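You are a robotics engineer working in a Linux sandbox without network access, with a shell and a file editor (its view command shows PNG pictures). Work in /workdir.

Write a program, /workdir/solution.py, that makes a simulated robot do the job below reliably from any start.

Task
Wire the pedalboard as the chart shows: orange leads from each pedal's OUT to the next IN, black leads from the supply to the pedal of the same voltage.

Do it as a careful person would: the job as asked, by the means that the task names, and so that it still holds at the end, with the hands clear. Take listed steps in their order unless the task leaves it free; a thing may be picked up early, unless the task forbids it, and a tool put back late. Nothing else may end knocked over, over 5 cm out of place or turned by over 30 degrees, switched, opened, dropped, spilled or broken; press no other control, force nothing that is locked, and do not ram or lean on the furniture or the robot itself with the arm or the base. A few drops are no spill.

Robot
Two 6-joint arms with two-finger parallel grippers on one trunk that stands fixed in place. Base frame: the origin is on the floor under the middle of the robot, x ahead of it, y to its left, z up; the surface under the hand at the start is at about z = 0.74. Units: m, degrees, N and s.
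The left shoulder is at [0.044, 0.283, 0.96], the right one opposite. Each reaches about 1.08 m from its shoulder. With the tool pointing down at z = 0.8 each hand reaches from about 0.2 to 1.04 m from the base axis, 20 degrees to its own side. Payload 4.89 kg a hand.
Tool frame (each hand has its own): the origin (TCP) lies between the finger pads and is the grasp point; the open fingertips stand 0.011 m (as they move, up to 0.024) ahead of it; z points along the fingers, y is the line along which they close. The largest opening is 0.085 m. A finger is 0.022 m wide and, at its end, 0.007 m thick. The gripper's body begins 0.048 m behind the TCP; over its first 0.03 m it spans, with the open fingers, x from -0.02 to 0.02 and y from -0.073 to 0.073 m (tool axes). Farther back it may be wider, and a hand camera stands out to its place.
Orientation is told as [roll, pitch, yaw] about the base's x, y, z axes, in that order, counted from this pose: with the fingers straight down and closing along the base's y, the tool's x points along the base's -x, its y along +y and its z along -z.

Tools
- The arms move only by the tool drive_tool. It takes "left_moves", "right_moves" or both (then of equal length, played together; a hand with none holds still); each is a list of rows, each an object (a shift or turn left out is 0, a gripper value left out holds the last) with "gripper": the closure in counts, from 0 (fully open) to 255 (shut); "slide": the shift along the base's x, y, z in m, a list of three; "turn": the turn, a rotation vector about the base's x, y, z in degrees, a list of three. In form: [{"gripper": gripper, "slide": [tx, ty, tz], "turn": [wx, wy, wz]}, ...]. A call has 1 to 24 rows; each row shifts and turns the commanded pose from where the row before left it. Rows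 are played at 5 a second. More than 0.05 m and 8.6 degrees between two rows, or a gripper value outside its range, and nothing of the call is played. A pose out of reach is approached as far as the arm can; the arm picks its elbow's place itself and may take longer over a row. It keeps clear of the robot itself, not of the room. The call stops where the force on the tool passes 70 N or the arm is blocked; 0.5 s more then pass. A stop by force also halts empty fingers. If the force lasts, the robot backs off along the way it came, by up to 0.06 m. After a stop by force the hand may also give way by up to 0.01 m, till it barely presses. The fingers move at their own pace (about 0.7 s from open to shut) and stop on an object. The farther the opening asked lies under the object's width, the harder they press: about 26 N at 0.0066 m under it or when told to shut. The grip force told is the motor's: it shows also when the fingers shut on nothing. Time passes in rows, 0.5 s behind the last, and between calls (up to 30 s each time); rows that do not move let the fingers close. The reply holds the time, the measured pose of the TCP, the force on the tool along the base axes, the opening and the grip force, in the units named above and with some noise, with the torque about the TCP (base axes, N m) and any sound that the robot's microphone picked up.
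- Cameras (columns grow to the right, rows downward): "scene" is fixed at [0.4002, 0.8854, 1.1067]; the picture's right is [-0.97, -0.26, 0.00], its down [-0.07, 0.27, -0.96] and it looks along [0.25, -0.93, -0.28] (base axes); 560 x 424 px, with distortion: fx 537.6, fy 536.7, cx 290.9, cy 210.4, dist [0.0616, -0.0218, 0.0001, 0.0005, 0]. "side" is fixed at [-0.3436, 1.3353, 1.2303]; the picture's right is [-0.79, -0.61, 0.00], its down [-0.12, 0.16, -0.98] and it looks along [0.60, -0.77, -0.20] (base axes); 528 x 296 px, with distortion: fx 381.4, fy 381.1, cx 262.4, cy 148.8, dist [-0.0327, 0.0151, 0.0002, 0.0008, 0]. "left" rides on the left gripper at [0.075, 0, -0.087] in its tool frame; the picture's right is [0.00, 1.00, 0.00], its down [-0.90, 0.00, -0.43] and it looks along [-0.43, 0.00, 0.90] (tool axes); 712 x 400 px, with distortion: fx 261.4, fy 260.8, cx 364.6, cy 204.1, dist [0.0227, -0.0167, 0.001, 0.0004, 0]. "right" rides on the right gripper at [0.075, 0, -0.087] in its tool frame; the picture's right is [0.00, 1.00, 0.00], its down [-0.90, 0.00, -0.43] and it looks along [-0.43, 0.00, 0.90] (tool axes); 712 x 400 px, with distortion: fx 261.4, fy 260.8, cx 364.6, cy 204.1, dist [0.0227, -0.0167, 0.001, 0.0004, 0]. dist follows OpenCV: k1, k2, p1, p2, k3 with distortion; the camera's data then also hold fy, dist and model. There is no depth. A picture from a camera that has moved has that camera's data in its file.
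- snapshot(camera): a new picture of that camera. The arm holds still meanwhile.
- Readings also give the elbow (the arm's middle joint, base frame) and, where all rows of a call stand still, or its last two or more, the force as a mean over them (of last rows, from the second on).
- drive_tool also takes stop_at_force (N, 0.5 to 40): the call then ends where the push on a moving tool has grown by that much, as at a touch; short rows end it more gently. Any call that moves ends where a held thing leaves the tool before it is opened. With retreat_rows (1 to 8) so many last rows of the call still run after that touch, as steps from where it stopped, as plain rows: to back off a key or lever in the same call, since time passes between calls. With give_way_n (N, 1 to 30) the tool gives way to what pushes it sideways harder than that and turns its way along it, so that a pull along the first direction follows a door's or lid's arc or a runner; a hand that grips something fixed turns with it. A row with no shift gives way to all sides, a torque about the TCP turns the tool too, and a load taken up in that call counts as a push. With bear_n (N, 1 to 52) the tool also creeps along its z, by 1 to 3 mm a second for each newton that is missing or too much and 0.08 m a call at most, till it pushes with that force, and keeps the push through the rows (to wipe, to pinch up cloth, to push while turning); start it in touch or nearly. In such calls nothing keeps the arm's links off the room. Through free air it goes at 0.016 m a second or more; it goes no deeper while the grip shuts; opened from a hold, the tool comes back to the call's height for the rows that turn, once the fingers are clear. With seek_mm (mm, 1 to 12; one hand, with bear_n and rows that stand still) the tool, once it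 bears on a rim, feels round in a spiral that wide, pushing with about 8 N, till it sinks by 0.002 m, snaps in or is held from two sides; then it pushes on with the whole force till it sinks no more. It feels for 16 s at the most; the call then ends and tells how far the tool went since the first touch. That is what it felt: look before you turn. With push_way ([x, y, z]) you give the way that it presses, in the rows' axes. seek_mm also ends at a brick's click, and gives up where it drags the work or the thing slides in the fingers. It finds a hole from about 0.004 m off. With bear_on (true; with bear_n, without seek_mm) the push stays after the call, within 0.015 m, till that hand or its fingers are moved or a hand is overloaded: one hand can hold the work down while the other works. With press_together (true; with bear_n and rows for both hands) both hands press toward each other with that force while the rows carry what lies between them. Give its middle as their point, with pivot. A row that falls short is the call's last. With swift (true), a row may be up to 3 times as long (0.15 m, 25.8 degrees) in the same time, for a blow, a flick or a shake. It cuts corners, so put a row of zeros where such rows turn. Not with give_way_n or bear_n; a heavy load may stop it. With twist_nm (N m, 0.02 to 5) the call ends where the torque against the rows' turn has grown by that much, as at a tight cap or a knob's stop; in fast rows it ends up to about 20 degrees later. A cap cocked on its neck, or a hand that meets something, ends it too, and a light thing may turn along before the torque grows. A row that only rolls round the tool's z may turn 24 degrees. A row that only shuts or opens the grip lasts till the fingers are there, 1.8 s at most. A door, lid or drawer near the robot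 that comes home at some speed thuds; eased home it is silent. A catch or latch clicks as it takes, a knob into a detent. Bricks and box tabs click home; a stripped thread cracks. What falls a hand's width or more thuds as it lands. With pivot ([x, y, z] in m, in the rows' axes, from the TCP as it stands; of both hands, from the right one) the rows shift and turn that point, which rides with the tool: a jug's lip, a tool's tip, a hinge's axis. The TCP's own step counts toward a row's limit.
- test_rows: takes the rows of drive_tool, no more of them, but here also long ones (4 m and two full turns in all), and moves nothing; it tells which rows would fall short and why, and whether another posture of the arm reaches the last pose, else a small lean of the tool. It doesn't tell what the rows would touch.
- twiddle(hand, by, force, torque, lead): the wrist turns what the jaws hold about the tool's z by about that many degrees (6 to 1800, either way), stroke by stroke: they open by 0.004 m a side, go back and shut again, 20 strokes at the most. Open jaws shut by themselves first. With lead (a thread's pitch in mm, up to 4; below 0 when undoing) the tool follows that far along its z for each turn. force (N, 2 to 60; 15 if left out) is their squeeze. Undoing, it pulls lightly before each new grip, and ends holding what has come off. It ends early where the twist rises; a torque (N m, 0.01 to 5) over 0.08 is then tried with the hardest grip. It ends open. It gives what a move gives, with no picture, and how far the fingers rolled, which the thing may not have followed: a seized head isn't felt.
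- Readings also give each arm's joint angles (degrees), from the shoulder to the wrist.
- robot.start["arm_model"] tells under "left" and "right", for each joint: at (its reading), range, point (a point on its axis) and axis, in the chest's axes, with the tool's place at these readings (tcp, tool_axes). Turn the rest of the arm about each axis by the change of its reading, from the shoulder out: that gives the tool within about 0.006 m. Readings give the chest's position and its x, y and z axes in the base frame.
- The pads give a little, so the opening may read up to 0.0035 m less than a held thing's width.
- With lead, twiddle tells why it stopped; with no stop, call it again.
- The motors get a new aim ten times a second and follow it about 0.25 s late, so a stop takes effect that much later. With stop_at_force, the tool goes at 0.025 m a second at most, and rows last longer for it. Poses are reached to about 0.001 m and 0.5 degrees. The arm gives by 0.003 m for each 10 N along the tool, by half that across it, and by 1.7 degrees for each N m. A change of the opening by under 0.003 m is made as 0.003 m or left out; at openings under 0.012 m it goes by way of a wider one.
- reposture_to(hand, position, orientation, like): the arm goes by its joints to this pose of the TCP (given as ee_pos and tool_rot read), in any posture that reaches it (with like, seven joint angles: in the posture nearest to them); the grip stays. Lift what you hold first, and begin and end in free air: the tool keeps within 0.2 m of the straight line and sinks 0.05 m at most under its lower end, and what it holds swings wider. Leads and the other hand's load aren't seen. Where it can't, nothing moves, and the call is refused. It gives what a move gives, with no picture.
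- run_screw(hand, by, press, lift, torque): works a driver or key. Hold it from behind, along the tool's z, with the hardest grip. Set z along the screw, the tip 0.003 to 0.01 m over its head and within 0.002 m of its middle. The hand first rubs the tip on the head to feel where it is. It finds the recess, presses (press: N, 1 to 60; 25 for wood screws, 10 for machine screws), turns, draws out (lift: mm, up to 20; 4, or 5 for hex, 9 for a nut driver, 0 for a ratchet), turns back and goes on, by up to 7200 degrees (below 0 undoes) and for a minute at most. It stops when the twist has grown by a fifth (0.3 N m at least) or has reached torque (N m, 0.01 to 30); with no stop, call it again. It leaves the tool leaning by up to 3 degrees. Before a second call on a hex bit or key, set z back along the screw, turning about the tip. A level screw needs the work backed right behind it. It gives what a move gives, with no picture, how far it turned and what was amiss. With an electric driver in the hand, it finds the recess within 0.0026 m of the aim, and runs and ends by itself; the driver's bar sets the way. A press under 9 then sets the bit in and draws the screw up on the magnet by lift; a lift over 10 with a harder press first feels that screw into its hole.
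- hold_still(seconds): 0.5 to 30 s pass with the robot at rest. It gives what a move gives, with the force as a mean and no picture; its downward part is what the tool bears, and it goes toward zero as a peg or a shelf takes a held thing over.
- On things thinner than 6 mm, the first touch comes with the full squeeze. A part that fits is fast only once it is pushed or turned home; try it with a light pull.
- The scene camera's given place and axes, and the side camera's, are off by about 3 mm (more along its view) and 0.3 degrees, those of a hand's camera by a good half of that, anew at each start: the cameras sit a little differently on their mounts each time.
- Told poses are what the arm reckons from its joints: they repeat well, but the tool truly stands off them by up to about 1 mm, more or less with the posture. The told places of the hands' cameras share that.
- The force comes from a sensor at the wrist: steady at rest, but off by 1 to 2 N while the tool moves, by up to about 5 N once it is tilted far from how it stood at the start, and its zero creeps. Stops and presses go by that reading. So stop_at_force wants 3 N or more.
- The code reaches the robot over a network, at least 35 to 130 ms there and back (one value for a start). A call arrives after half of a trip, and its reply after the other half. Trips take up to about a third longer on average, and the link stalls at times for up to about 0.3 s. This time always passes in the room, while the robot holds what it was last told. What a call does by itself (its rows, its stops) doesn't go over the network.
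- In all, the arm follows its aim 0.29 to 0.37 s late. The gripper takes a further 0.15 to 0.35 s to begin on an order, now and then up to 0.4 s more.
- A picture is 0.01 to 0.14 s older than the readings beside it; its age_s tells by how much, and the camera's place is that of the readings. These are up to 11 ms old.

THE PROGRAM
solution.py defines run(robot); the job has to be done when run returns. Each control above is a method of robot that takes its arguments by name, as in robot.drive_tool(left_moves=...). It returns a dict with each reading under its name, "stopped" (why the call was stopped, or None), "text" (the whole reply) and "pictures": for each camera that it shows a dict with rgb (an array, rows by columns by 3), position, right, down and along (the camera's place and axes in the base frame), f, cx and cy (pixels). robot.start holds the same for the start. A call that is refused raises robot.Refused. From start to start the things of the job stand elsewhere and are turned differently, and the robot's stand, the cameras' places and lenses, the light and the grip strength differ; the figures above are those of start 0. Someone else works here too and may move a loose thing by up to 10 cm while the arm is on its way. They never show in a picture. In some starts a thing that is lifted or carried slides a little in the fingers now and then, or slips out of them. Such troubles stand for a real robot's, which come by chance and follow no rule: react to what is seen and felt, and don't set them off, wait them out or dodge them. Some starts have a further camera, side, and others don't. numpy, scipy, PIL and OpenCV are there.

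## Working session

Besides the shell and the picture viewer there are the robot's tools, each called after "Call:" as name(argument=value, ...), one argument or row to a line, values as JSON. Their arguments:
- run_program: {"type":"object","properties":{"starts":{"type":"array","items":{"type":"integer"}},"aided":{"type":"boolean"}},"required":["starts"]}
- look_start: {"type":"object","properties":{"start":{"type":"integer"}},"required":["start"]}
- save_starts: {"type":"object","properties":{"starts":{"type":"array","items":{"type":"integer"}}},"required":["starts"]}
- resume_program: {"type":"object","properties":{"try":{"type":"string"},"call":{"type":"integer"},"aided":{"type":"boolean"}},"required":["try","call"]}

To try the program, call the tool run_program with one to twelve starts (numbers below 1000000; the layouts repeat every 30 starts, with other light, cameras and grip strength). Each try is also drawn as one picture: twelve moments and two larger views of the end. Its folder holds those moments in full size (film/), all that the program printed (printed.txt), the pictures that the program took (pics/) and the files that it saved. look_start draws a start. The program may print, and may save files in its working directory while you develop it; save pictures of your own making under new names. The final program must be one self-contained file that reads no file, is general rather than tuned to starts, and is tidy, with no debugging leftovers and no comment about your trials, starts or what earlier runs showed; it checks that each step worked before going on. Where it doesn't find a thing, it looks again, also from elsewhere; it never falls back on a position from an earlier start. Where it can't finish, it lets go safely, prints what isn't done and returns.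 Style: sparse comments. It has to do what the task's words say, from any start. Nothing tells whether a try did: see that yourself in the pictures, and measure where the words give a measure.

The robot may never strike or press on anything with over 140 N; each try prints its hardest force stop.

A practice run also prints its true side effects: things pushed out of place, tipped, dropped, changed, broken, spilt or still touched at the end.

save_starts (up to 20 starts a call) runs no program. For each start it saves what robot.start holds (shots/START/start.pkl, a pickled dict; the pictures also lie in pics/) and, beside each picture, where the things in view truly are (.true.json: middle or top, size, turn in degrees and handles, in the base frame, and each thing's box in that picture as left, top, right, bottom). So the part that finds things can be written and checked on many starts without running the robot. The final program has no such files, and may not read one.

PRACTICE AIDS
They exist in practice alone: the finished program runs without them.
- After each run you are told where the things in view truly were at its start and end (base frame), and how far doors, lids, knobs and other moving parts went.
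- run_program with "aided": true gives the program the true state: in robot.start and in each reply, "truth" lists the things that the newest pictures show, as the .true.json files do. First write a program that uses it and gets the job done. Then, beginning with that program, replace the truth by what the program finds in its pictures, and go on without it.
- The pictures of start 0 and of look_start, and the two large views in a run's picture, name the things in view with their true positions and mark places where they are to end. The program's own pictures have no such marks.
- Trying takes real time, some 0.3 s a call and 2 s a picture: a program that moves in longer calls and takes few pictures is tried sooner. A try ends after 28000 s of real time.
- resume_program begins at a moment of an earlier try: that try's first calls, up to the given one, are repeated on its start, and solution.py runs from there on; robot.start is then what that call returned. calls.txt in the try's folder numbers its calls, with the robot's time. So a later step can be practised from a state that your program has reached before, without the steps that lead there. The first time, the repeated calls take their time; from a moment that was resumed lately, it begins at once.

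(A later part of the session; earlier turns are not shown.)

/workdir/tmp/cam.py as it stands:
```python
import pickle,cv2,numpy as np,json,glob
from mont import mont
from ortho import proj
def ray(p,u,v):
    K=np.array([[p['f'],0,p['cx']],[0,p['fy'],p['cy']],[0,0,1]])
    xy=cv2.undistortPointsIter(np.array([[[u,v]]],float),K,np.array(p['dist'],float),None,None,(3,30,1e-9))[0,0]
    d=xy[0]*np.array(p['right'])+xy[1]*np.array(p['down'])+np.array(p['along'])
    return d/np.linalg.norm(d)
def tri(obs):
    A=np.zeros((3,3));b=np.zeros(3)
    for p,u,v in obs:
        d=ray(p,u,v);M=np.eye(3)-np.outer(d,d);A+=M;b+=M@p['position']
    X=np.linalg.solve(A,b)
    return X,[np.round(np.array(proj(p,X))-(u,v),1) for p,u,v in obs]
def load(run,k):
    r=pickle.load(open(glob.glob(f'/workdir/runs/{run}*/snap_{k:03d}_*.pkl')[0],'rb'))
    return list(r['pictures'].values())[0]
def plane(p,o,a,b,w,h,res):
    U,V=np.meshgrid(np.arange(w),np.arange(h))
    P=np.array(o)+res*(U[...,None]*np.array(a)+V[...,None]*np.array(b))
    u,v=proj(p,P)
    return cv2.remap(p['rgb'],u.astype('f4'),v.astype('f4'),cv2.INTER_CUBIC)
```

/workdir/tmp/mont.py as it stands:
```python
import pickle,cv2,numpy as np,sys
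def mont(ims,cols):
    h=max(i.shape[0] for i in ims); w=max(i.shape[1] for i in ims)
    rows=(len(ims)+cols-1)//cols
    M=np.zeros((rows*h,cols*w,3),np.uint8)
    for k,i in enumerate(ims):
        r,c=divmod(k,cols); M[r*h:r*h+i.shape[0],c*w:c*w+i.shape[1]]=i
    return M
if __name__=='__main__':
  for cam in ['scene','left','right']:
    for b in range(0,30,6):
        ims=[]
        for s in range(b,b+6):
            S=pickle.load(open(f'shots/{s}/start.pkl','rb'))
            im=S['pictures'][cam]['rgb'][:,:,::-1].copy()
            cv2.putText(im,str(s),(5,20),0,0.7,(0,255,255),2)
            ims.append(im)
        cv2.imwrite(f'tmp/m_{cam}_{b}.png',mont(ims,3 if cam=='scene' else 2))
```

Call:
run_program(
  starts=[0,1,2,3,4,5,6,7,8,9,10,11],
  aided=true,
)

```text
start 0: the program ran to its end; ended at 14 s after 18 calls; force stops 0; side effects: none; picture: runs/008_start0/film.png
truly, at the start (base frame, m): patch lead middle [0.714, 0.265, 0.743]; patch plug middle [0.716, 0.38, 0.747], turned 1.0 degrees; patch plug middle [0.758, 0.378, 0.747], turned 4.0 degrees; patch lead middle [0.679, -0.027, 0.748]; patch plug middle [0.665, 0.09, 0.747], turned -170.0 degrees; patch plug middle [0.712, 0.08, 0.748], turned 173.0 degrees; patch lead middle [0.666, -0.303, 0.743]; patch plug middle [0.654, -0.185, 0.747], turned 3.0 degrees; patch plug middle [0.696, -0.188, 0.747], turned 142.0 degrees; power lead middle [0.48, 0.108, 0.743]; power plug middle [0.524, 0.207, 0.746], turned -9.0 degrees; power plug middle [0.559, 0.183, 0.746], turned -30.0 degrees; power lead middle [0.62, -0.055, 0.743]; power plug middle [0.55, 0.029, 0.746], turned 40.0 degrees; power plug middle [0.587, 0.048, 0.746], turned -162.0 degrees; power lead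 middle [0.444, -0.201, 0.743]
truly, at the end (base frame, m): patch lead middle [0.714, 0.265, 0.743]; patch plug middle [0.716, 0.38, 0.747], turned 1.0 degrees; patch plug middle [0.758, 0.378, 0.747], turned 4.0 degrees; patch lead middle [0.679, -0.027, 0.748]; patch plug middle [0.665, 0.09, 0.747], turned -170.0 degrees; patch plug middle [0.712, 0.08, 0.748], turned 173.0 degrees; patch lead middle [0.666, -0.303, 0.743]; patch plug middle [0.654, -0.185, 0.747], turned 3.0 degrees; patch plug middle [0.696, -0.188, 0.747], turned 142.0 degrees; power lead middle [0.48, 0.108, 0.743]; power plug middle [0.524, 0.207, 0.746], turned -9.0 degrees; power plug middle [0.559, 0.183, 0.746], turned -30.0 degrees; power lead middle [0.62, -0.055, 0.743]; power plug middle [0.55, 0.029, 0.746], turned 40.0 degrees; power plug middle [0.587, 0.048, 0.746], turned -162.0 degrees; power lead middle [0.444, -0.201, 0.743]
[0.3896, 0.2401, 0.9802] [0.3898, -0.2606, 0.9797] None
[0.6307, 0.2196, 0.9797] [0.6299, -0.24, 0.9799] None
3.1875544 0.7201412850849305 0.03404587547715985 -0.06981317007977318
[0.6495, 0.1741, 0.8506] [0.6504, -0.1061, 0.8502] None
[0.6704, 0.0341, 0.8448] [0.5999, -0.2663, 0.9001] None
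[0.6006, 0.3332, 0.9] [0.6692, 0.0345, 0.8444] None
[0.4203, 0.241, 0.9002] [0.4203, -0.2601, 0.9003] None

start 1: the program ran to its end; ended at 14 s after 18 calls; force stops 0; side effects: none; picture: runs/008_start1/film.png
truly, at the start (base frame, m): patch lead middle [0.685, 0.163, 0.744]; patch plug middle [0.682, 0.226, 0.747], turned 52.0 degrees; patch plug middle [0.715, 0.252, 0.747], turned 43.0 degrees; patch lead middle [0.566, -0.146, 0.743]; patch plug middle [0.554, -0.027, 0.747], turned 3.0 degrees; patch plug middle [0.596, -0.031, 0.747], turned 139.0 degrees; patch lead middle [0.572, -0.389, 0.743]; patch plug middle [0.554, -0.272, 0.747], turned 6.0 degrees; patch plug middle [0.596, -0.273, 0.747], turned 142.0 degrees; power lead middle [0.438, 0.113, 0.743]; power plug middle [0.39, 0.211, 0.746], turned 42.0 degrees; power plug middle [0.431, 0.222, 0.746], turned 21.0 degrees; power lead middle [0.531, -0.249, 0.743]; power plug middle [0.454, -0.172, 0.746], turned 51.0 degrees; power plug middle [0.488, -0.149, 0.746], turned 40.0 degrees; power lead middle [0.478, -0.42, 0.743]
truly, at the end (base frame, m): patch lead middle [0.685, 0.163, 0.744]; patch plug middle [0.682, 0.226, 0.747], turned 52.0 degrees; patch plug middle [0.715, 0.252, 0.747], turned 43.0 degrees; patch lead middle [0.566, -0.146, 0.743]; patch plug middle [0.554, -0.027, 0.747], turned 3.0 degrees; patch plug middle [0.596, -0.031, 0.747], turned 139.0 degrees; patch lead middle [0.572, -0.389, 0.743]; patch plug middle [0.554, -0.272, 0.747], turned 6.0 degrees; patch plug middle [0.596, -0.273, 0.747], turned 142.0 degrees; power lead middle [0.438, 0.113, 0.743]; power plug middle [0.39, 0.211, 0.746], turned 42.0 degrees; power plug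 middle [0.431, 0.222, 0.746], turned 21.0 degrees; power lead middle [0.531, -0.249, 0.743]; power plug middle [0.454, -0.172, 0.746], turned 51.0 degrees; power plug middle [0.488, -0.149, 0.746], turned 40.0 degrees; power lead middle [0.478, -0.42, 0.743]
[0.3895, 0.2399, 0.9801] [0.3899, -0.26, 0.9801] None
[0.6302, 0.22, 0.9802] [0.63, -0.2405, 0.9805] None
3.029986 0.6280353320328926 -0.1359758291912545 -0.03490658503988659
[0.558, 0.0044, 0.8506] [0.5575, -0.2761, 0.8497] None
[0.5786, -0.1365, 0.8441] [0.5082, -0.4356, 0.9002] None
[0.5078, 0.1634, 0.9002] [0.578, -0.136, 0.8446] None
[0.4193, 0.2401, 0.9005] [0.42, -0.2606, 0.9003] None

start 2: the program ran to its end; ended at 14 s after 18 calls; force stops 0; side effects: none; picture: runs/008_start2/film.png
truly, at the start (base frame, m): patch lead middle [0.572, 0.066, 0.743]; patch plug middle [0.541, 0.156, 0.747], turned 27.0 degrees; patch plug middle [0.582, 0.166, 0.747], turned 178.0 degrees; patch lead middle [0.541, -0.105, 0.745]; patch plug middle [0.547, 0.016, 0.747], turned 139.0 degrees; patch plug middle [0.588, 0.002, 0.747], turned 123.0 degrees; patch lead middle [0.581, -0.364, 0.743]; patch plug middle [0.552, -0.249, 0.747], turned 13.0 degrees; patch plug middle [0.594, -0.246, 0.747], turned 146.0 degrees; power lead middle [0.463, 0.191, 0.743]; power plug middle [0.489, 0.297, 0.746], turned 2.0 degrees; power plug middle [0.527, 0.279, 0.746], turned -19.0 degrees; power lead middle [0.513, -0.136, 0.742]; power plug middle [0.438, -0.057, 0.746], turned -154.0 degrees; power plug middle [0.473, -0.035, 0.746], turned -174.0 degrees; power lead middle [0.465, -0.331, 0.743]
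truly, at the end (base frame, m): patch lead middle [0.572, 0.066, 0.743]; patch plug middle [0.541, 0.156, 0.747], turned 27.0 degrees; patch plug middle [0.582, 0.166, 0.747], turned 178.0 degrees; patch lead middle [0.541, -0.105, 0.745]; patch plug middle [0.547, 0.016, 0.747], turned 139.0 degrees; patch plug middle [0.588, 0.002, 0.747], turned 123.0 degrees; patch lead middle [0.581, -0.364, 0.743]; patch plug middle [0.552, -0.249, 0.747], turned 13.0 degrees; patch plug middle [0.594, -0.246, 0.747], turned 146.0 degrees; power lead middle [0.463, 0.191, 0.743]; power plug middle [0.489, 0.297, 0.746], turned 2.0 degrees; power plug middle [0.527, 0.279, 0.746], turned -19.0 degrees; power lead middle [0.513, -0.136, 0.742]; power plug middle [0.438, -0.057, 0.746], turned -154.0 degrees; power plug middle [0.473, -0.035, 0.746], turned -174.0 degrees; power lead middle [0.465, -0.331, 0.743]
[0.3893, 0.2401, 0.98] [0.3899, -0.2598, 0.9794] None
[0.6305, 0.2197, 0.9797] [0.6304, -0.2405, 0.9803] None
3.1434705 0.6360353320328926 -0.06397582919125444 -0.03490658503988659
[0.5665, 0.0762, 0.8508] [0.5659, -0.2036, 0.8503] None
[0.5854, -0.0635, 0.8451] [0.5155, -0.3644, 0.8999] None
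[0.516, 0.2357, 0.8993] [0.5869, -0.0648, 0.8451] None
[0.4201, 0.2406, 0.9004] [0.42, -0.2594, 0.9004] None

start 3: the program ran to its end; ended at 15 s after 18 calls; force stops 0; side effects: none; picture: runs/008_start3/film.png
truly, at the start (base frame, m): patch lead middle [0.586, 0.09, 0.743]; patch plug middle [0.591, 0.208, 0.747], turned -2.0 degrees; patch plug middle [0.632, 0.199, 0.747], turned 124.0 degrees; patch lead middle [0.604, -0.057, 0.743]; patch plug middle [0.592, 0.061, 0.747], turned -1.0 degrees; patch plug middle [0.634, 0.058, 0.747], turned 147.0 degrees; patch lead middle [0.6, -0.305, 0.743]; patch plug middle [0.593, -0.186, 0.747], turned 1.0 degrees; patch plug middle [0.635, -0.191, 0.747], turned 138.0 degrees; power lead middle [0.551, 0.216, 0.742]; power plug middle [0.508, 0.313, 0.746], turned 127.0 degrees; power plug middle [0.548, 0.327, 0.746], turned 21.0 degrees; power lead middle [0.467, -0.096, 0.743]; power plug middle [0.5, 0.007, 0.746], turned -9.0 degrees; power plug middle [0.537, -0.013, 0.746], turned -16.0 degrees; power lead middle [0.474, -0.303, 0.743]
truly, at the end (base frame, m): patch lead middle [0.586, 0.09, 0.743]; patch plug middle [0.591, 0.208, 0.747], turned -2.0 degrees; patch plug middle [0.632, 0.199, 0.747], turned 124.0 degrees; patch lead middle [0.604, -0.057, 0.743]; patch plug middle [0.592, 0.061, 0.747], turned -1.0 degrees; patch plug middle [0.634, 0.058, 0.747], turned 147.0 degrees; patch lead middle [0.6, -0.305, 0.743]; patch plug middle [0.593, -0.186, 0.747], turned 1.0 degrees; patch plug middle [0.635, -0.191, 0.747], turned 138.0 degrees; power lead middle [0.551, 0.216, 0.742]; power plug middle [0.508, 0.313, 0.746], turned 127.0 degrees; power plug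 middle [0.548, 0.327, 0.746], turned 21.0 degrees; power lead middle [0.467, -0.096, 0.743]; power plug middle [0.5, 0.007, 0.746], turned -9.0 degrees; power plug middle [0.537, -0.013, 0.746], turned -16.0 degrees; power lead middle [0.474, -0.303, 0.743]
[0.3903, 0.2403, 0.9803] [0.3892, -0.2602, 0.9797] None
[0.6295, 0.2203, 0.9804] [0.6307, -0.2396, 0.9794] None
2.8301024 0.6680353320328927 -0.008024170808744506 0.03490658503988659
[0.599, 0.1312, 0.8506] [0.5977, -0.1483, 0.8504] None
[0.6179, -0.0075, 0.8447] [0.5478, -0.3075, 0.9001] None
[0.5476, 0.2919, 0.8992] [0.6178, -0.008, 0.8444] None
[0.4207, 0.2402, 0.9009] [0.4195, -0.2601, 0.8996] None

start 4: the program ran to its end; ended at 14 s after 18 calls; force stops 0; side effects: none; picture: runs/008_start4/film.png
truly, at the start (base frame, m): patch lead middle [0.746, 0.256, 0.743]; patch plug middle [0.675, 0.351, 0.747], turned 34.0 degrees; patch plug middle [0.713, 0.37, 0.747], turned -155.0 degrees; patch lead middle [0.648, -0.039, 0.743]; patch plug middle [0.597, 0.068, 0.747], turned 23.0 degrees; patch plug middle [0.638, 0.08, 0.747], turned 159.0 degrees; patch lead middle [0.635, -0.354, 0.743]; patch plug middle [0.597, -0.241, 0.747], turned 16.0 degrees; patch plug middle [0.639, -0.235, 0.747], turned 155.0 degrees; power lead middle [0.56, 0.284, 0.743]; power plug middle [0.537, 0.39, 0.746], turned 27.0 degrees; power plug middle [0.579, 0.391, 0.746], turned 7.0 degrees; power lead middle [0.47, -0.029, 0.743]; power plug middle [0.488, 0.078, 0.746], turned 6.0 degrees; power plug middle [0.527, 0.064, 0.746], turned -15.0 degrees; power lead middle [0.474, -0.245, 0.743]
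truly, at the end (base frame, m): patch lead middle [0.746, 0.256, 0.743]; patch plug middle [0.675, 0.351, 0.747], turned 34.0 degrees; patch plug middle [0.713, 0.37, 0.747], turned -155.0 degrees; patch lead middle [0.648, -0.039, 0.743]; patch plug middle [0.597, 0.068, 0.747], turned 23.0 degrees; patch plug middle [0.638, 0.08, 0.747], turned 159.0 degrees; patch lead middle [0.635, -0.354, 0.743]; patch plug middle [0.597, -0.241, 0.747], turned 16.0 degrees; patch plug middle [0.639, -0.235, 0.747], turned 155.0 degrees; power lead middle [0.56, 0.284, 0.743]; power plug middle [0.537, 0.39, 0.746], turned 27.0 degrees; power plug middle [0.579, 0.391, 0.746], turned 7.0 degrees; power lead middle [0.47, -0.029, 0.743]; power plug middle [0.488, 0.078, 0.746], turned 6.0 degrees; power plug middle [0.527, 0.064, 0.746], turned -15.0 degrees; power lead middle [0.474, -0.245, 0.743]
[0.3889, 0.2402, 0.98] [0.3901, -0.2595, 0.9801] None
[0.631, 0.2196, 0.9799] [0.6302, -0.2402, 0.9795] None
3.073443 0.6800353320328927 -0.023975829191254412 -0.03490658503988659
[0.6097, 0.1156, 0.8502] [0.6098, -0.1637, 0.85] None
[0.6295, -0.024, 0.8444] [0.5605, -0.3236, 0.9001] None
[0.5606, 0.2767, 0.8997] [0.6291, -0.0244, 0.8446] None
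[0.4203, 0.2403, 0.9002] [0.42, -0.2603, 0.8998] None

start 5: the program ran to its end; ended at 13 s after 18 calls; force stops 0; side effects: none; picture: runs/008_start5/film.png
truly, at the start (base frame, m): patch lead middle [0.629, 0.195, 0.744]; patch plug middle [0.656, 0.307, 0.747], turned 156.0 degrees; patch plug middle [0.691, 0.299, 0.747], turned 157.0 degrees; patch lead middle [0.626, -0.045, 0.743]; patch plug middle [0.599, 0.07, 0.747], turned 12.0 degrees; patch plug middle [0.641, 0.072, 0.747], turned 145.0 degrees; patch lead middle [0.59, -0.331, 0.744]; patch plug middle [0.593, -0.213, 0.747], turned 167.0 degrees; patch plug middle [0.635, -0.221, 0.747], turned 168.0 degrees; power lead middle [0.554, 0.183, 0.743]; power plug middle [0.47, 0.251, 0.746], turned 55.0 degrees; power plug middle [0.502, 0.278, 0.746], turned -162.0 degrees; power lead middle [0.541, -0.013, 0.743]; power plug middle [0.508, 0.09, 0.746], turned 26.0 degrees; power plug middle [0.55, 0.095, 0.746], turned 42.0 degrees; power lead middle [0.533, -0.344, 0.743]
truly, at the end (base frame, m): patch lead middle [0.629, 0.195, 0.744]; patch plug middle [0.656, 0.307, 0.747], turned 156.0 degrees; patch plug middle [0.691, 0.299, 0.747], turned 157.0 degrees; patch lead middle [0.626, -0.045, 0.743]; patch plug middle [0.599, 0.07, 0.747], turned 12.0 degrees; patch plug middle [0.641, 0.072, 0.747], turned 145.0 degrees; patch lead middle [0.59, -0.331, 0.744]; patch plug middle [0.593, -0.213, 0.747], turned 167.0 degrees; patch plug middle [0.635, -0.221, 0.747], turned 168.0 degrees; power lead middle [0.554, 0.183, 0.743]; power plug middle [0.47, 0.251, 0.746], turned 55.0 degrees; power plug middle [0.502, 0.278, 0.746], turned -162.0 degrees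; power lead middle [0.541, -0.013, 0.743]; power plug middle [0.508, 0.09, 0.746], turned 26.0 degrees; power plug middle [0.55, 0.095, 0.746], turned 42.0 degrees; power lead middle [0.533, -0.344, 0.743]
[0.3895, 0.2395, 0.9798] [0.3897, -0.2602, 0.9799] None
[0.6306, 0.2211, 0.9795] [0.6304, -0.2398, 0.98] None
3.23983 0.6680353320328927 -0.04802417080874454 0.03490658503988659
[0.5984, 0.0917, 0.8509] [0.5975, -0.1883, 0.8502] None
[0.6177, -0.0483, 0.8448] [0.548, -0.3478, 0.9005] None
[0.5477, 0.2518, 0.8997] [0.6181, -0.0479, 0.8446] None
[0.4207, 0.2396, 0.9004] [0.4198, -0.2606, 0.8997] None

start 6: the program ran to its end; ended at 13 s after 18 calls; force stops 0; side effects: none; picture: runs/008_start6/film.png
truly, at the start (base frame, m): patch lead middle [0.745, 0.209, 0.743]; patch plug middle [0.714, 0.324, 0.747], turned 171.0 degrees; patch plug middle [0.756, 0.327, 0.747], turned 173.0 degrees; patch lead middle [0.671, -0.16, 0.743]; patch plug middle [0.653, -0.047, 0.747], turned 14.0 degrees; patch plug middle [0.695, -0.047, 0.747], turned 83.0 degrees; patch lead middle [0.671, -0.35, 0.745]; patch plug middle [0.655, -0.232, 0.747], turned -122.0 degrees; patch plug middle [0.697, -0.234, 0.747], turned 38.0 degrees; power lead middle [0.595, 0.198, 0.743]; power plug middle [0.545, 0.295, 0.746], turned 43.0 degrees; power plug middle [0.585, 0.306, 0.746], turned 22.0 degrees; power lead middle [0.608, -0.064, 0.743]; power plug middle [0.567, 0.037, 0.746], turned 38.0 degrees; power plug middle [0.608, 0.045, 0.746], turned 28.0 degrees; power lead middle [0.643, -0.341, 0.742]
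truly, at the end (base frame, m): patch lead middle [0.745, 0.209, 0.743]; patch plug middle [0.714, 0.324, 0.747], turned 171.0 degrees; patch plug middle [0.756, 0.327, 0.747], turned 173.0 degrees; patch lead middle [0.671, -0.16, 0.743]; patch plug middle [0.653, -0.047, 0.747], turned 14.0 degrees; patch plug middle [0.695, -0.047, 0.747], turned 83.0 degrees; patch lead middle [0.671, -0.35, 0.745]; patch plug middle [0.655, -0.232, 0.747], turned -122.0 degrees; patch plug middle [0.697, -0.234, 0.747], turned 38.0 degrees; power lead middle [0.595, 0.198, 0.743]; power plug middle [0.545, 0.295, 0.746], turned 43.0 degrees; power plug middle [0.585, 0.306, 0.746], turned 22.0 degrees; power lead middle [0.608, -0.064, 0.743]; power plug middle [0.567, 0.037, 0.746], turned 38.0 degrees; power plug middle [0.608, 0.045, 0.746], turned 28.0 degrees; power lead middle [0.643, -0.341, 0.742]
[0.3897, 0.2392, 0.9795] [0.3897, -0.2601, 0.9801] None
[0.6303, 0.2205, 0.9802] [0.6308, -0.2394, 0.9797] None
3.1405165 0.7120088336809296 -0.04498776042663704 -0.017453292519943295
[0.643, 0.0947, 0.8507] [0.642, -0.1853, 0.8505] None
[0.6609, -0.0446, 0.8448] [0.5908, -0.3447, 0.9004] None
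[0.5926, 0.2547, 0.9001] [0.6629, -0.045, 0.8444] None
[0.4201, 0.2403, 0.8998] [0.4203, -0.2594, 0.8996] None

start 7: the program ran to its end; ended at 15 s after 18 calls; force stops 0; side effects: none; picture: runs/008_start7/film.png
truly, at the start (base frame, m): patch lead middle [0.679, 0.249, 0.743]; patch plug middle [0.648, 0.364, 0.747], turned 6.0 degrees; patch plug middle [0.69, 0.368, 0.747], turned 170.0 degrees; patch lead middle [0.553, -0.001, 0.744]; patch plug middle [0.545, 0.118, 0.747], turned 179.0 degrees; patch plug middle [0.586, 0.114, 0.747], turned 173.0 degrees; patch lead middle [0.55, -0.265, 0.743]; patch plug middle [0.548, -0.147, 0.747], turned -1.0 degrees; patch plug middle [0.589, -0.153, 0.747], turned 137.0 degrees; power lead middle [0.489, 0.171, 0.743]; power plug middle [0.421, 0.256, 0.746], turned 48.0 degrees; power plug middle [0.458, 0.275, 0.746], turned 84.0 degrees; power lead middle [0.507, 0.042, 0.743]; power plug middle [0.423, 0.111, 0.746], turned 42.0 degrees; power plug middle [0.456, 0.138, 0.746], turned -155.0 degrees; power lead middle [0.445, -0.196, 0.743]
truly, at the end (base frame, m): patch lead middle [0.679, 0.249, 0.743]; patch plug middle [0.648, 0.364, 0.747], turned 6.0 degrees; patch plug middle [0.69, 0.368, 0.747], turned 170.0 degrees; patch lead middle [0.553, -0.001, 0.744]; patch plug middle [0.545, 0.118, 0.747], turned 179.0 degrees; patch plug middle [0.586, 0.114, 0.747], turned 173.0 degrees; patch lead middle [0.55, -0.265, 0.743]; patch plug middle [0.548, -0.147, 0.747], turned -1.0 degrees; patch plug middle [0.589, -0.153, 0.747], turned 137.0 degrees; power lead middle [0.489, 0.171, 0.743]; power plug middle [0.421, 0.256, 0.746], turned 48.0 degrees; power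 plug middle [0.458, 0.275, 0.746], turned 84.0 degrees; power lead middle [0.507, 0.042, 0.743]; power plug middle [0.423, 0.111, 0.746], turned 42.0 degrees; power plug middle [0.456, 0.138, 0.746], turned -155.0 degrees; power lead middle [0.445, -0.196, 0.743]
[0.3896, 0.2395, 0.9799] [0.3903, -0.2604, 0.9798] None
[0.6308, 0.2207, 0.9801] [0.6305, -0.24, 0.9801] None
3.2334528 0.6240088336809295 -0.0030122395733618904 0.017453292519943295
[0.5536, 0.1372, 0.8502] [0.5544, -0.1428, 0.8506] None
[0.5732, -0.0031, 0.8444] [0.5038, -0.3025, 0.8994] None
[0.5047, 0.2965, 0.9002] [0.5734, -0.0033, 0.8445] None
[0.4201, 0.2404, 0.9004] [0.4203, -0.2604, 0.9] None

start 8: the program ran to its end; ended at 14 s after 18 calls; force stops 0; side effects: none; picture: runs/008_start8/film.png
truly, at the start (base frame, m): patch lead middle [0.573, 0.283, 0.743]; patch plug middle [0.614, 0.395, 0.747], turned -23.0 degrees; patch plug middle [0.651, 0.373, 0.747], turned 116.0 degrees; patch lead middle [0.656, -0.066, 0.743]; patch plug middle [0.594, 0.035, 0.747], turned 93.0 degrees; patch plug middle [0.633, 0.05, 0.747], turned -162.0 degrees; patch lead middle [0.622, -0.266, 0.743]; patch plug middle [0.613, -0.148, 0.747], turned 3.0 degrees; patch plug middle [0.655, -0.152, 0.747], turned 46.0 degrees; power lead middle [0.474, 0.173, 0.743]; power plug middle [0.397, 0.25, 0.746], turned 58.0 degrees; power plug middle [0.432, 0.274, 0.746], turned 45.0 degrees; power lead middle [0.487, -0.021, 0.742]; power plug middle [0.458, 0.087, 0.746], turned 155.0 degrees; power plug middle [0.498, 0.076, 0.746], turned -10.0 degrees; power lead middle [0.477, -0.178, 0.743]
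truly, at the end (base frame, m): patch lead middle [0.573, 0.283, 0.743]; patch plug middle [0.614, 0.395, 0.747], turned -23.0 degrees; patch plug middle [0.651, 0.373, 0.747], turned 116.0 degrees; patch lead middle [0.656, -0.066, 0.743]; patch plug middle [0.594, 0.035, 0.747], turned 93.0 degrees; patch plug middle [0.633, 0.05, 0.747], turned -162.0 degrees; patch lead middle [0.622, -0.266, 0.743]; patch plug middle [0.613, -0.148, 0.747], turned 3.0 degrees; patch plug middle [0.655, -0.152, 0.747], turned 46.0 degrees; power lead middle [0.474, 0.173, 0.743]; power plug middle [0.397, 0.25, 0.746], turned 58.0 degrees; power plug middle [0.432, 0.274, 0.746], turned 45.0 degrees; power lead middle [0.487, -0.021, 0.742]; power plug middle [0.458, 0.087, 0.746], turned 155.0 degrees; power plug middle [0.498, 0.076, 0.746], turned -10.0 degrees; power lead middle [0.477, -0.178, 0.743]
[0.3902, 0.2402, 0.9798] [0.39, -0.2597, 0.98] None
[0.6305, 0.2195, 0.9798] [0.63, -0.2402, 0.98] None
3.0730958 0.6840088336809296 0.031012239573363024 -0.017453292519943295
[0.6141, 0.1714, 0.8508] [0.6139, -0.1087, 0.8502] None
[0.6339, 0.0304, 0.8449] [0.5636, -0.2688, 0.9001] None
[0.5634, 0.3312, 0.9001] [0.6342, 0.0309, 0.8446] None
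[0.4202, 0.2399, 0.9] [0.4203, -0.2603, 0.8994] None

start 9: the program ran to its end; ended at 14 s after 18 calls; force stops 0; side effects: none; picture: runs/008_start9/film.png
truly, at the start (base frame, m): patch lead middle [0.666, 0.144, 0.743]; patch plug middle [0.707, 0.255, 0.747], turned -27.0 degrees; patch plug middle [0.743, 0.234, 0.747], turned -28.0 degrees; patch lead middle [0.624, -0.13, 0.743]; patch plug middle [0.604, -0.013, 0.747], turned 11.0 degrees; patch plug middle [0.646, -0.013, 0.747], turned 141.0 degrees; patch lead middle [0.638, -0.365, 0.743]; patch plug middle [0.593, -0.255, 0.747], turned 21.0 degrees; patch plug middle [0.634, -0.246, 0.747], turned 155.0 degrees; power lead middle [0.515, 0.093, 0.742]; power plug middle [0.462, 0.166, 0.746], turned 25.0 degrees; power plug middle [0.504, 0.171, 0.746], turned 12.0 degrees; power lead middle [0.571, -0.058, 0.742]; power plug middle [0.526, 0.034, 0.746], turned 169.0 degrees; power plug middle [0.563, 0.053, 0.746], turned 40.0 degrees; power lead middle [0.417, -0.244, 0.743]
truly, at the end (base frame, m): patch lead middle [0.666, 0.144, 0.743]; patch plug middle [0.707, 0.255, 0.747], turned -27.0 degrees; patch plug middle [0.743, 0.234, 0.747], turned -28.0 degrees; patch lead middle [0.624, -0.13, 0.743]; patch plug middle [0.604, -0.013, 0.747], turned 11.0 degrees; patch plug middle [0.646, -0.013, 0.747], turned 141.0 degrees; patch lead middle [0.638, -0.365, 0.743]; patch plug middle [0.593, -0.255, 0.747], turned 21.0 degrees; patch plug middle [0.634, -0.246, 0.747], turned 155.0 degrees; power lead middle [0.515, 0.093, 0.742]; power plug middle [0.462, 0.166, 0.746], turned 25.0 degrees; power plug middle [0.504, 0.171, 0.746], turned 12.0 degrees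; power lead middle [0.571, -0.058, 0.742]; power plug middle [0.526, 0.034, 0.746], turned 169.0 degrees; power plug middle [0.563, 0.053, 0.746], turned 40.0 degrees; power lead middle [0.417, -0.244, 0.743]
[0.3901, 0.2407, 0.9807] [0.3899, -0.2603, 0.9803] None
[0.6303, 0.2194, 0.9795] [0.6297, -0.2402, 0.9801] None
3.3132706 0.6760353320328927 -0.1120241708087446 0.03490658503988659
[0.6053, 0.0283, 0.8504] [0.606, -0.2522, 0.8496] None
[0.6264, -0.1121, 0.8447] [0.556, -0.4118, 0.9006] None
[0.5556, 0.1881, 0.8999] [0.6266, -0.112, 0.8451] None
[0.4209, 0.2402, 0.9] [0.4198, -0.2598, 0.9006] None

start 10: the program ran to its end; ended at 13 s after 18 calls; force stops 0; side effects: none; picture: runs/008_start10/film.png
truly, at the start (base frame, m): patch lead middle [0.619, 0.267, 0.743]; patch plug middle [0.582, 0.38, 0.747], turned 170.0 degrees; patch plug middle [0.623, 0.386, 0.747], turned 12.0 degrees; patch lead middle [0.588, 0.007, 0.743]; patch plug middle [0.545, 0.118, 0.747], turned 19.0 degrees; patch plug middle [0.587, 0.126, 0.747], turned 154.0 degrees; patch lead middle [0.545, -0.304, 0.743]; patch plug middle [0.542, -0.185, 0.747], turned -1.0 degrees; patch plug middle [0.584, -0.191, 0.747], turned 138.0 degrees; power lead middle [0.415, 0.249, 0.743]; power plug middle [0.442, 0.354, 0.746], turned 0.0 degrees; power plug middle [0.48, 0.335, 0.746], turned -20.0 degrees; power lead middle [0.486, -0.014, 0.743]; power plug middle [0.412, 0.065, 0.746], turned 58.0 degrees; power plug middle [0.447, 0.088, 0.746], turned 38.0 degrees; power lead middle [0.448, -0.3, 0.743]
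truly, at the end (base frame, m): patch lead middle [0.619, 0.267, 0.743]; patch plug middle [0.582, 0.38, 0.747], turned 170.0 degrees; patch plug middle [0.623, 0.386, 0.747], turned 12.0 degrees; patch lead middle [0.588, 0.007, 0.743]; patch plug middle [0.545, 0.118, 0.747], turned 19.0 degrees; patch plug middle [0.587, 0.126, 0.747], turned 154.0 degrees; patch lead middle [0.545, -0.304, 0.743]; patch plug middle [0.542, -0.185, 0.747], turned -1.0 degrees; patch plug middle [0.584, -0.191, 0.747], turned 138.0 degrees; power lead middle [0.415, 0.249, 0.743]; power plug middle [0.442, 0.354, 0.746], turned 0.0 degrees; power plug middle [0.48, 0.335, 0.746], turned -20.0 degrees; power lead middle [0.486, -0.014, 0.743]; power plug middle [0.412, 0.065, 0.746], turned 58.0 degrees; power plug middle [0.447, 0.088, 0.746], turned 38.0 degrees; power lead middle [0.448, -0.3, 0.743]
[0.3897, 0.2395, 0.9803] [0.39, -0.2601, 0.9794] None
[0.6311, 0.2205, 0.9805] [0.6299, -0.24, 0.9807] None
3.1516411 0.6280353320328926 0.004024170808745613 -0.03490658503988659
[0.5574, 0.1449, 0.8495] [0.5577, -0.1359, 0.8501] None
[0.5772, 0.0031, 0.8444] [0.5086, -0.2956, 0.9003] None
[0.5084, 0.3034, 0.9001] [0.5775, 0.004, 0.8444] None
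[0.4203, 0.2407, 0.9003] [0.4197, -0.2596, 0.9002] None

start 11: the program ran to its end; ended at 14 s after 18 calls; force stops 0; side effects: none; picture: runs/008_start11/film.png
truly, at the start (base frame, m): patch lead middle [0.75, 0.282, 0.744]; patch plug middle [0.76, 0.384, 0.747], turned 17.0 degrees; patch plug middle [0.802, 0.388, 0.747], turned 7.0 degrees; patch lead middle [0.724, -0.015, 0.743]; patch plug middle [0.699, 0.101, 0.747], turned 12.0 degrees; patch plug middle [0.741, 0.102, 0.747], turned 142.0 degrees; patch lead middle [0.707, -0.255, 0.743]; patch plug middle [0.686, -0.138, 0.747], turned 8.0 degrees; patch plug middle [0.728, -0.138, 0.747], turned 144.0 degrees; power lead middle [0.696, 0.246, 0.742]; power plug middle [0.676, 0.353, 0.746], turned 12.0 degrees; power plug middle [0.718, 0.353, 0.746], turned 140.0 degrees; power lead middle [0.655, 0.05, 0.743]; power plug middle [0.593, 0.139, 0.746], turned 52.0 degrees; power plug middle [0.632, 0.156, 0.746], turned 28.0 degrees; power lead middle [0.589, -0.205, 0.743]
truly, at the end (base frame, m): patch lead middle [0.75, 0.282, 0.744]; patch plug middle [0.76, 0.384, 0.747], turned 17.0 degrees; patch plug middle [0.802, 0.388, 0.747], turned 7.0 degrees; patch lead middle [0.724, -0.015, 0.743]; patch plug middle [0.699, 0.101, 0.747], turned 12.0 degrees; patch plug middle [0.741, 0.102, 0.747], turned 142.0 degrees; patch lead middle [0.707, -0.255, 0.743]; patch plug middle [0.686, -0.138, 0.747], turned 8.0 degrees; patch plug middle [0.728, -0.138, 0.747], turned 144.0 degrees; power lead middle [0.696, 0.246, 0.742]; power plug middle [0.676, 0.353, 0.746], turned 12.0 degrees; power plug middle [0.718, 0.353, 0.746], turned 140.0 degrees; power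 lead middle [0.655, 0.05, 0.743]; power plug middle [0.593, 0.139, 0.746], turned 52.0 degrees; power plug middle [0.632, 0.156, 0.746], turned 28.0 degrees; power lead middle [0.589, -0.205, 0.743]
[0.3901, 0.2396, 0.9797] [0.3894, -0.2595, 0.9798] None
[0.6299, 0.2197, 0.9801] [0.6308, -0.2401, 0.9796] None
3.013102 0.7560353320328927 0.027975829191255526 0.03490658503988659
[0.6861, 0.1686, 0.8494] [0.6857, -0.1124, 0.8503] None
[0.7056, 0.0274, 0.8452] [0.6364, -0.2721, 0.9] None
[0.6362, 0.3282, 0.8995] [0.7055, 0.0291, 0.8444] None
[0.4209, 0.2402, 0.9003] [0.4205, -0.2601, 0.9005] None
```

```bash
cd /workdir/tmp; python3 - <<'E'
from cam import *
ims=[]
for s,ks in [(1,[1,2,3,4,5,8]),(7,[1,2,9,11])]:
    for k in ks: ims.append(load(f'008_start{s}/',k)['rgb'][::-1,::-1,::-1] if 0 else list(pickle.load(open(glob.glob(f'/workdir/runs/008_start{s}/snap_{k:03d}_*.pkl')[0],'rb'))['pictures'].values())[0]['rgb'][::-1,::-1,::-1])
cv2.imwrite('a.png',mont(ims,2))
E
```

```text
(no output)
```

View /workdir/tmp/a.png

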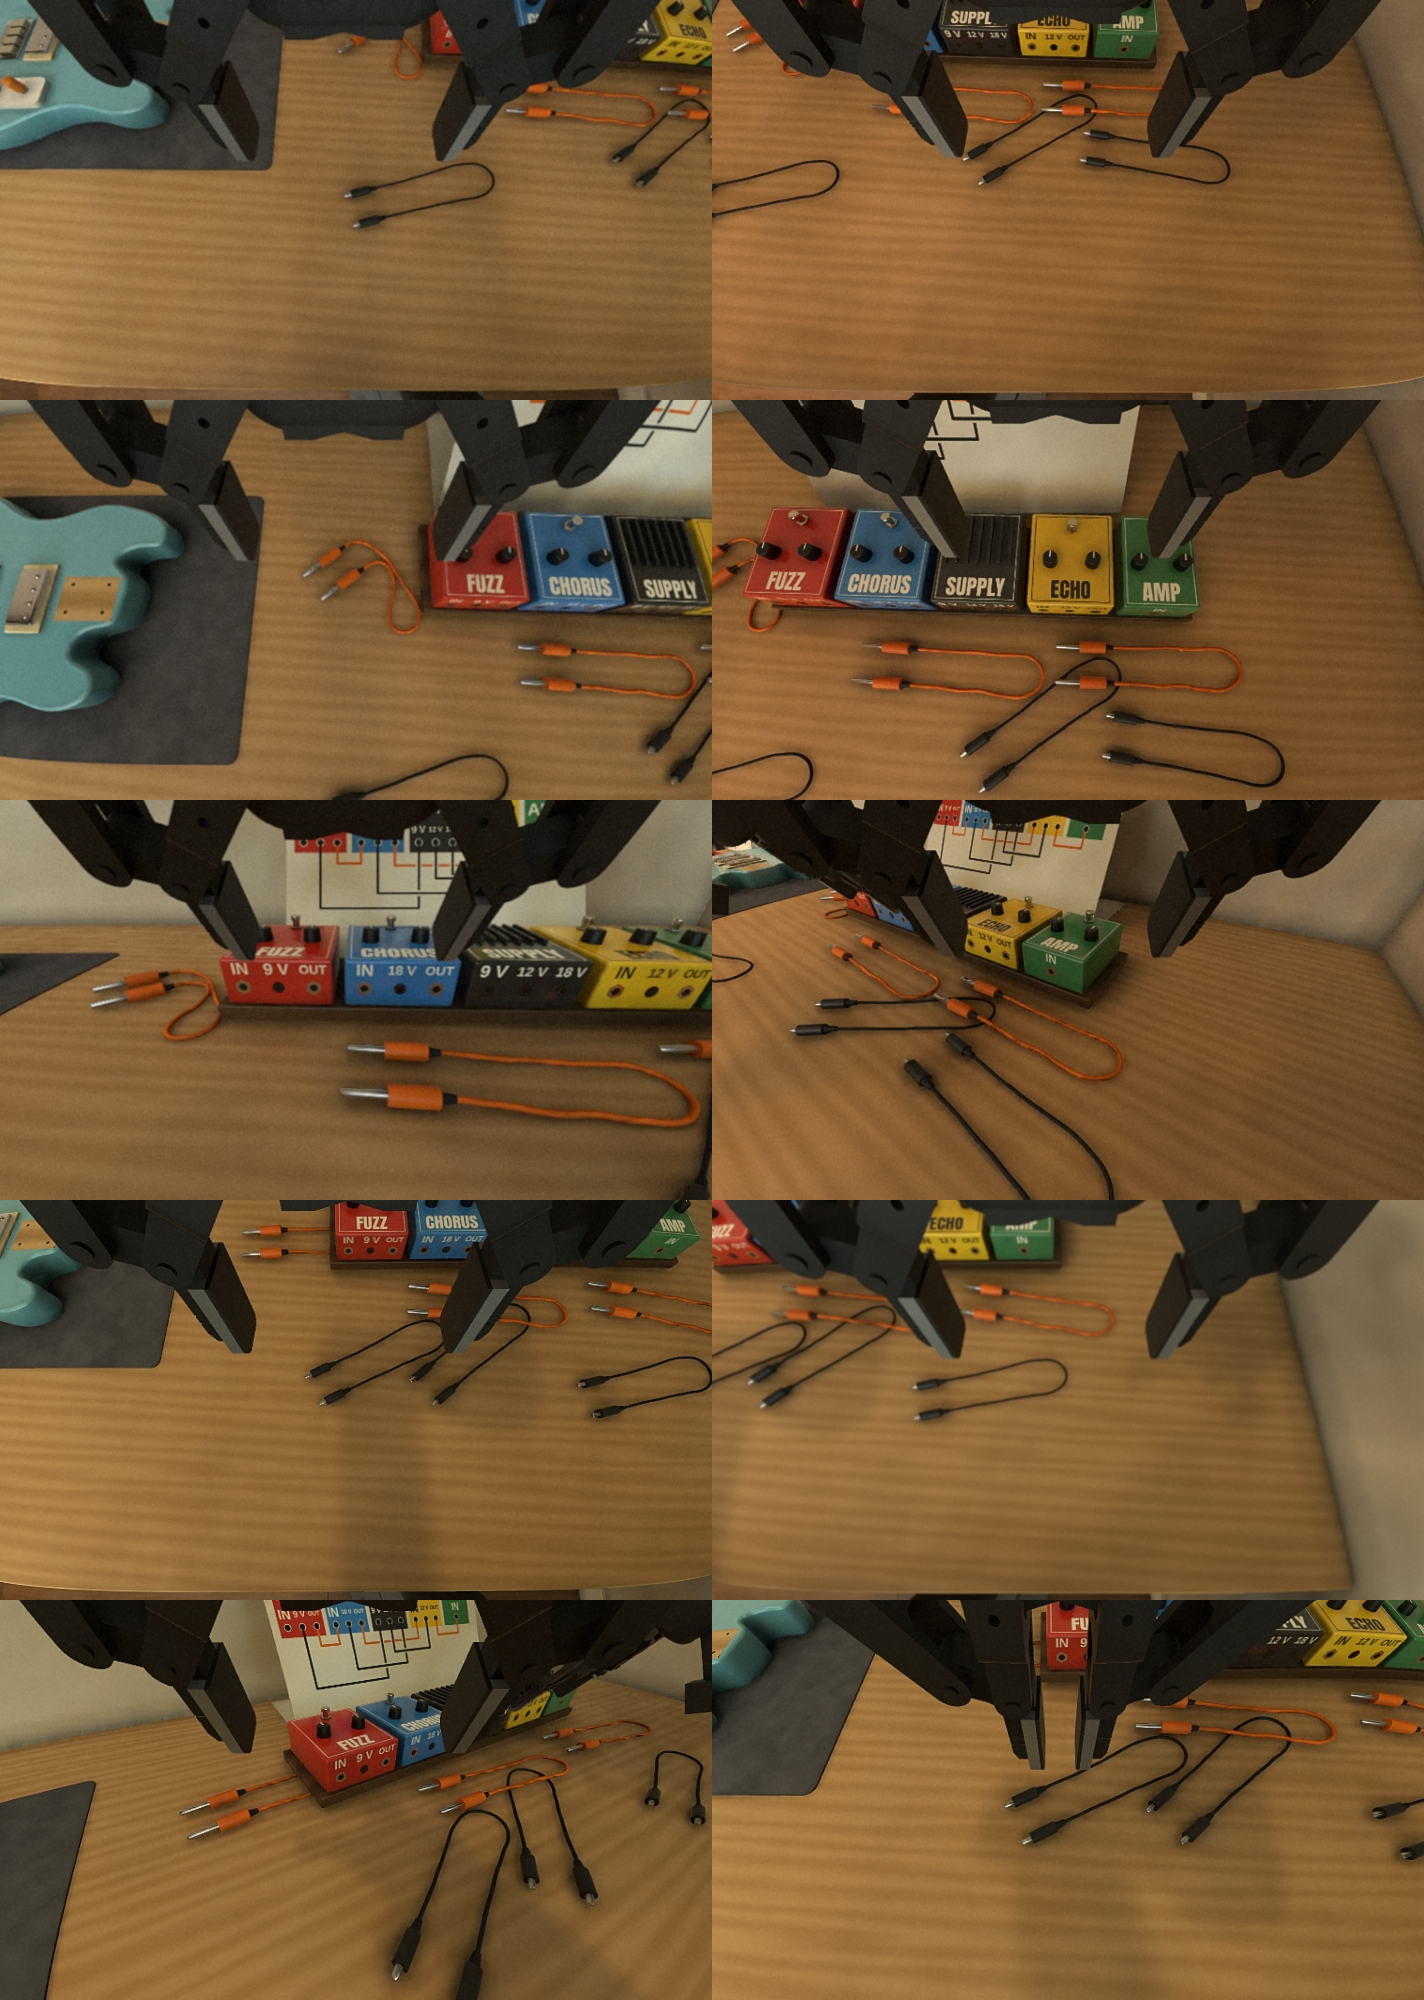

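```bash
cd /workdir/tmp; cat >> cam.py <<'E'
def L8(s,k):
    r=pickle.load(open(glob.glob(f'/workdir/runs/008_start{s}/snap_{k:03d}_*.pkl')[0],'rb'))
    return list(r['pictures'].values())[0]
E
python3 - <<'E'
from cam import *
ims=[]
for s in range(4):
  for h in (1,2):
    im=L8(s,h)['rgb'][225:345,200:530]
    im=cv2.resize((255*(im/255.)**0.6).astype('u1'),None,fx=2.5,fy=2.5,interpolation=cv2.INTER_NEAREST)
    ims.append(im[:,:,::-1])
cv2.imwrite('a.png',mont(ims[:6],2))
E
```

```text
(no output)
```

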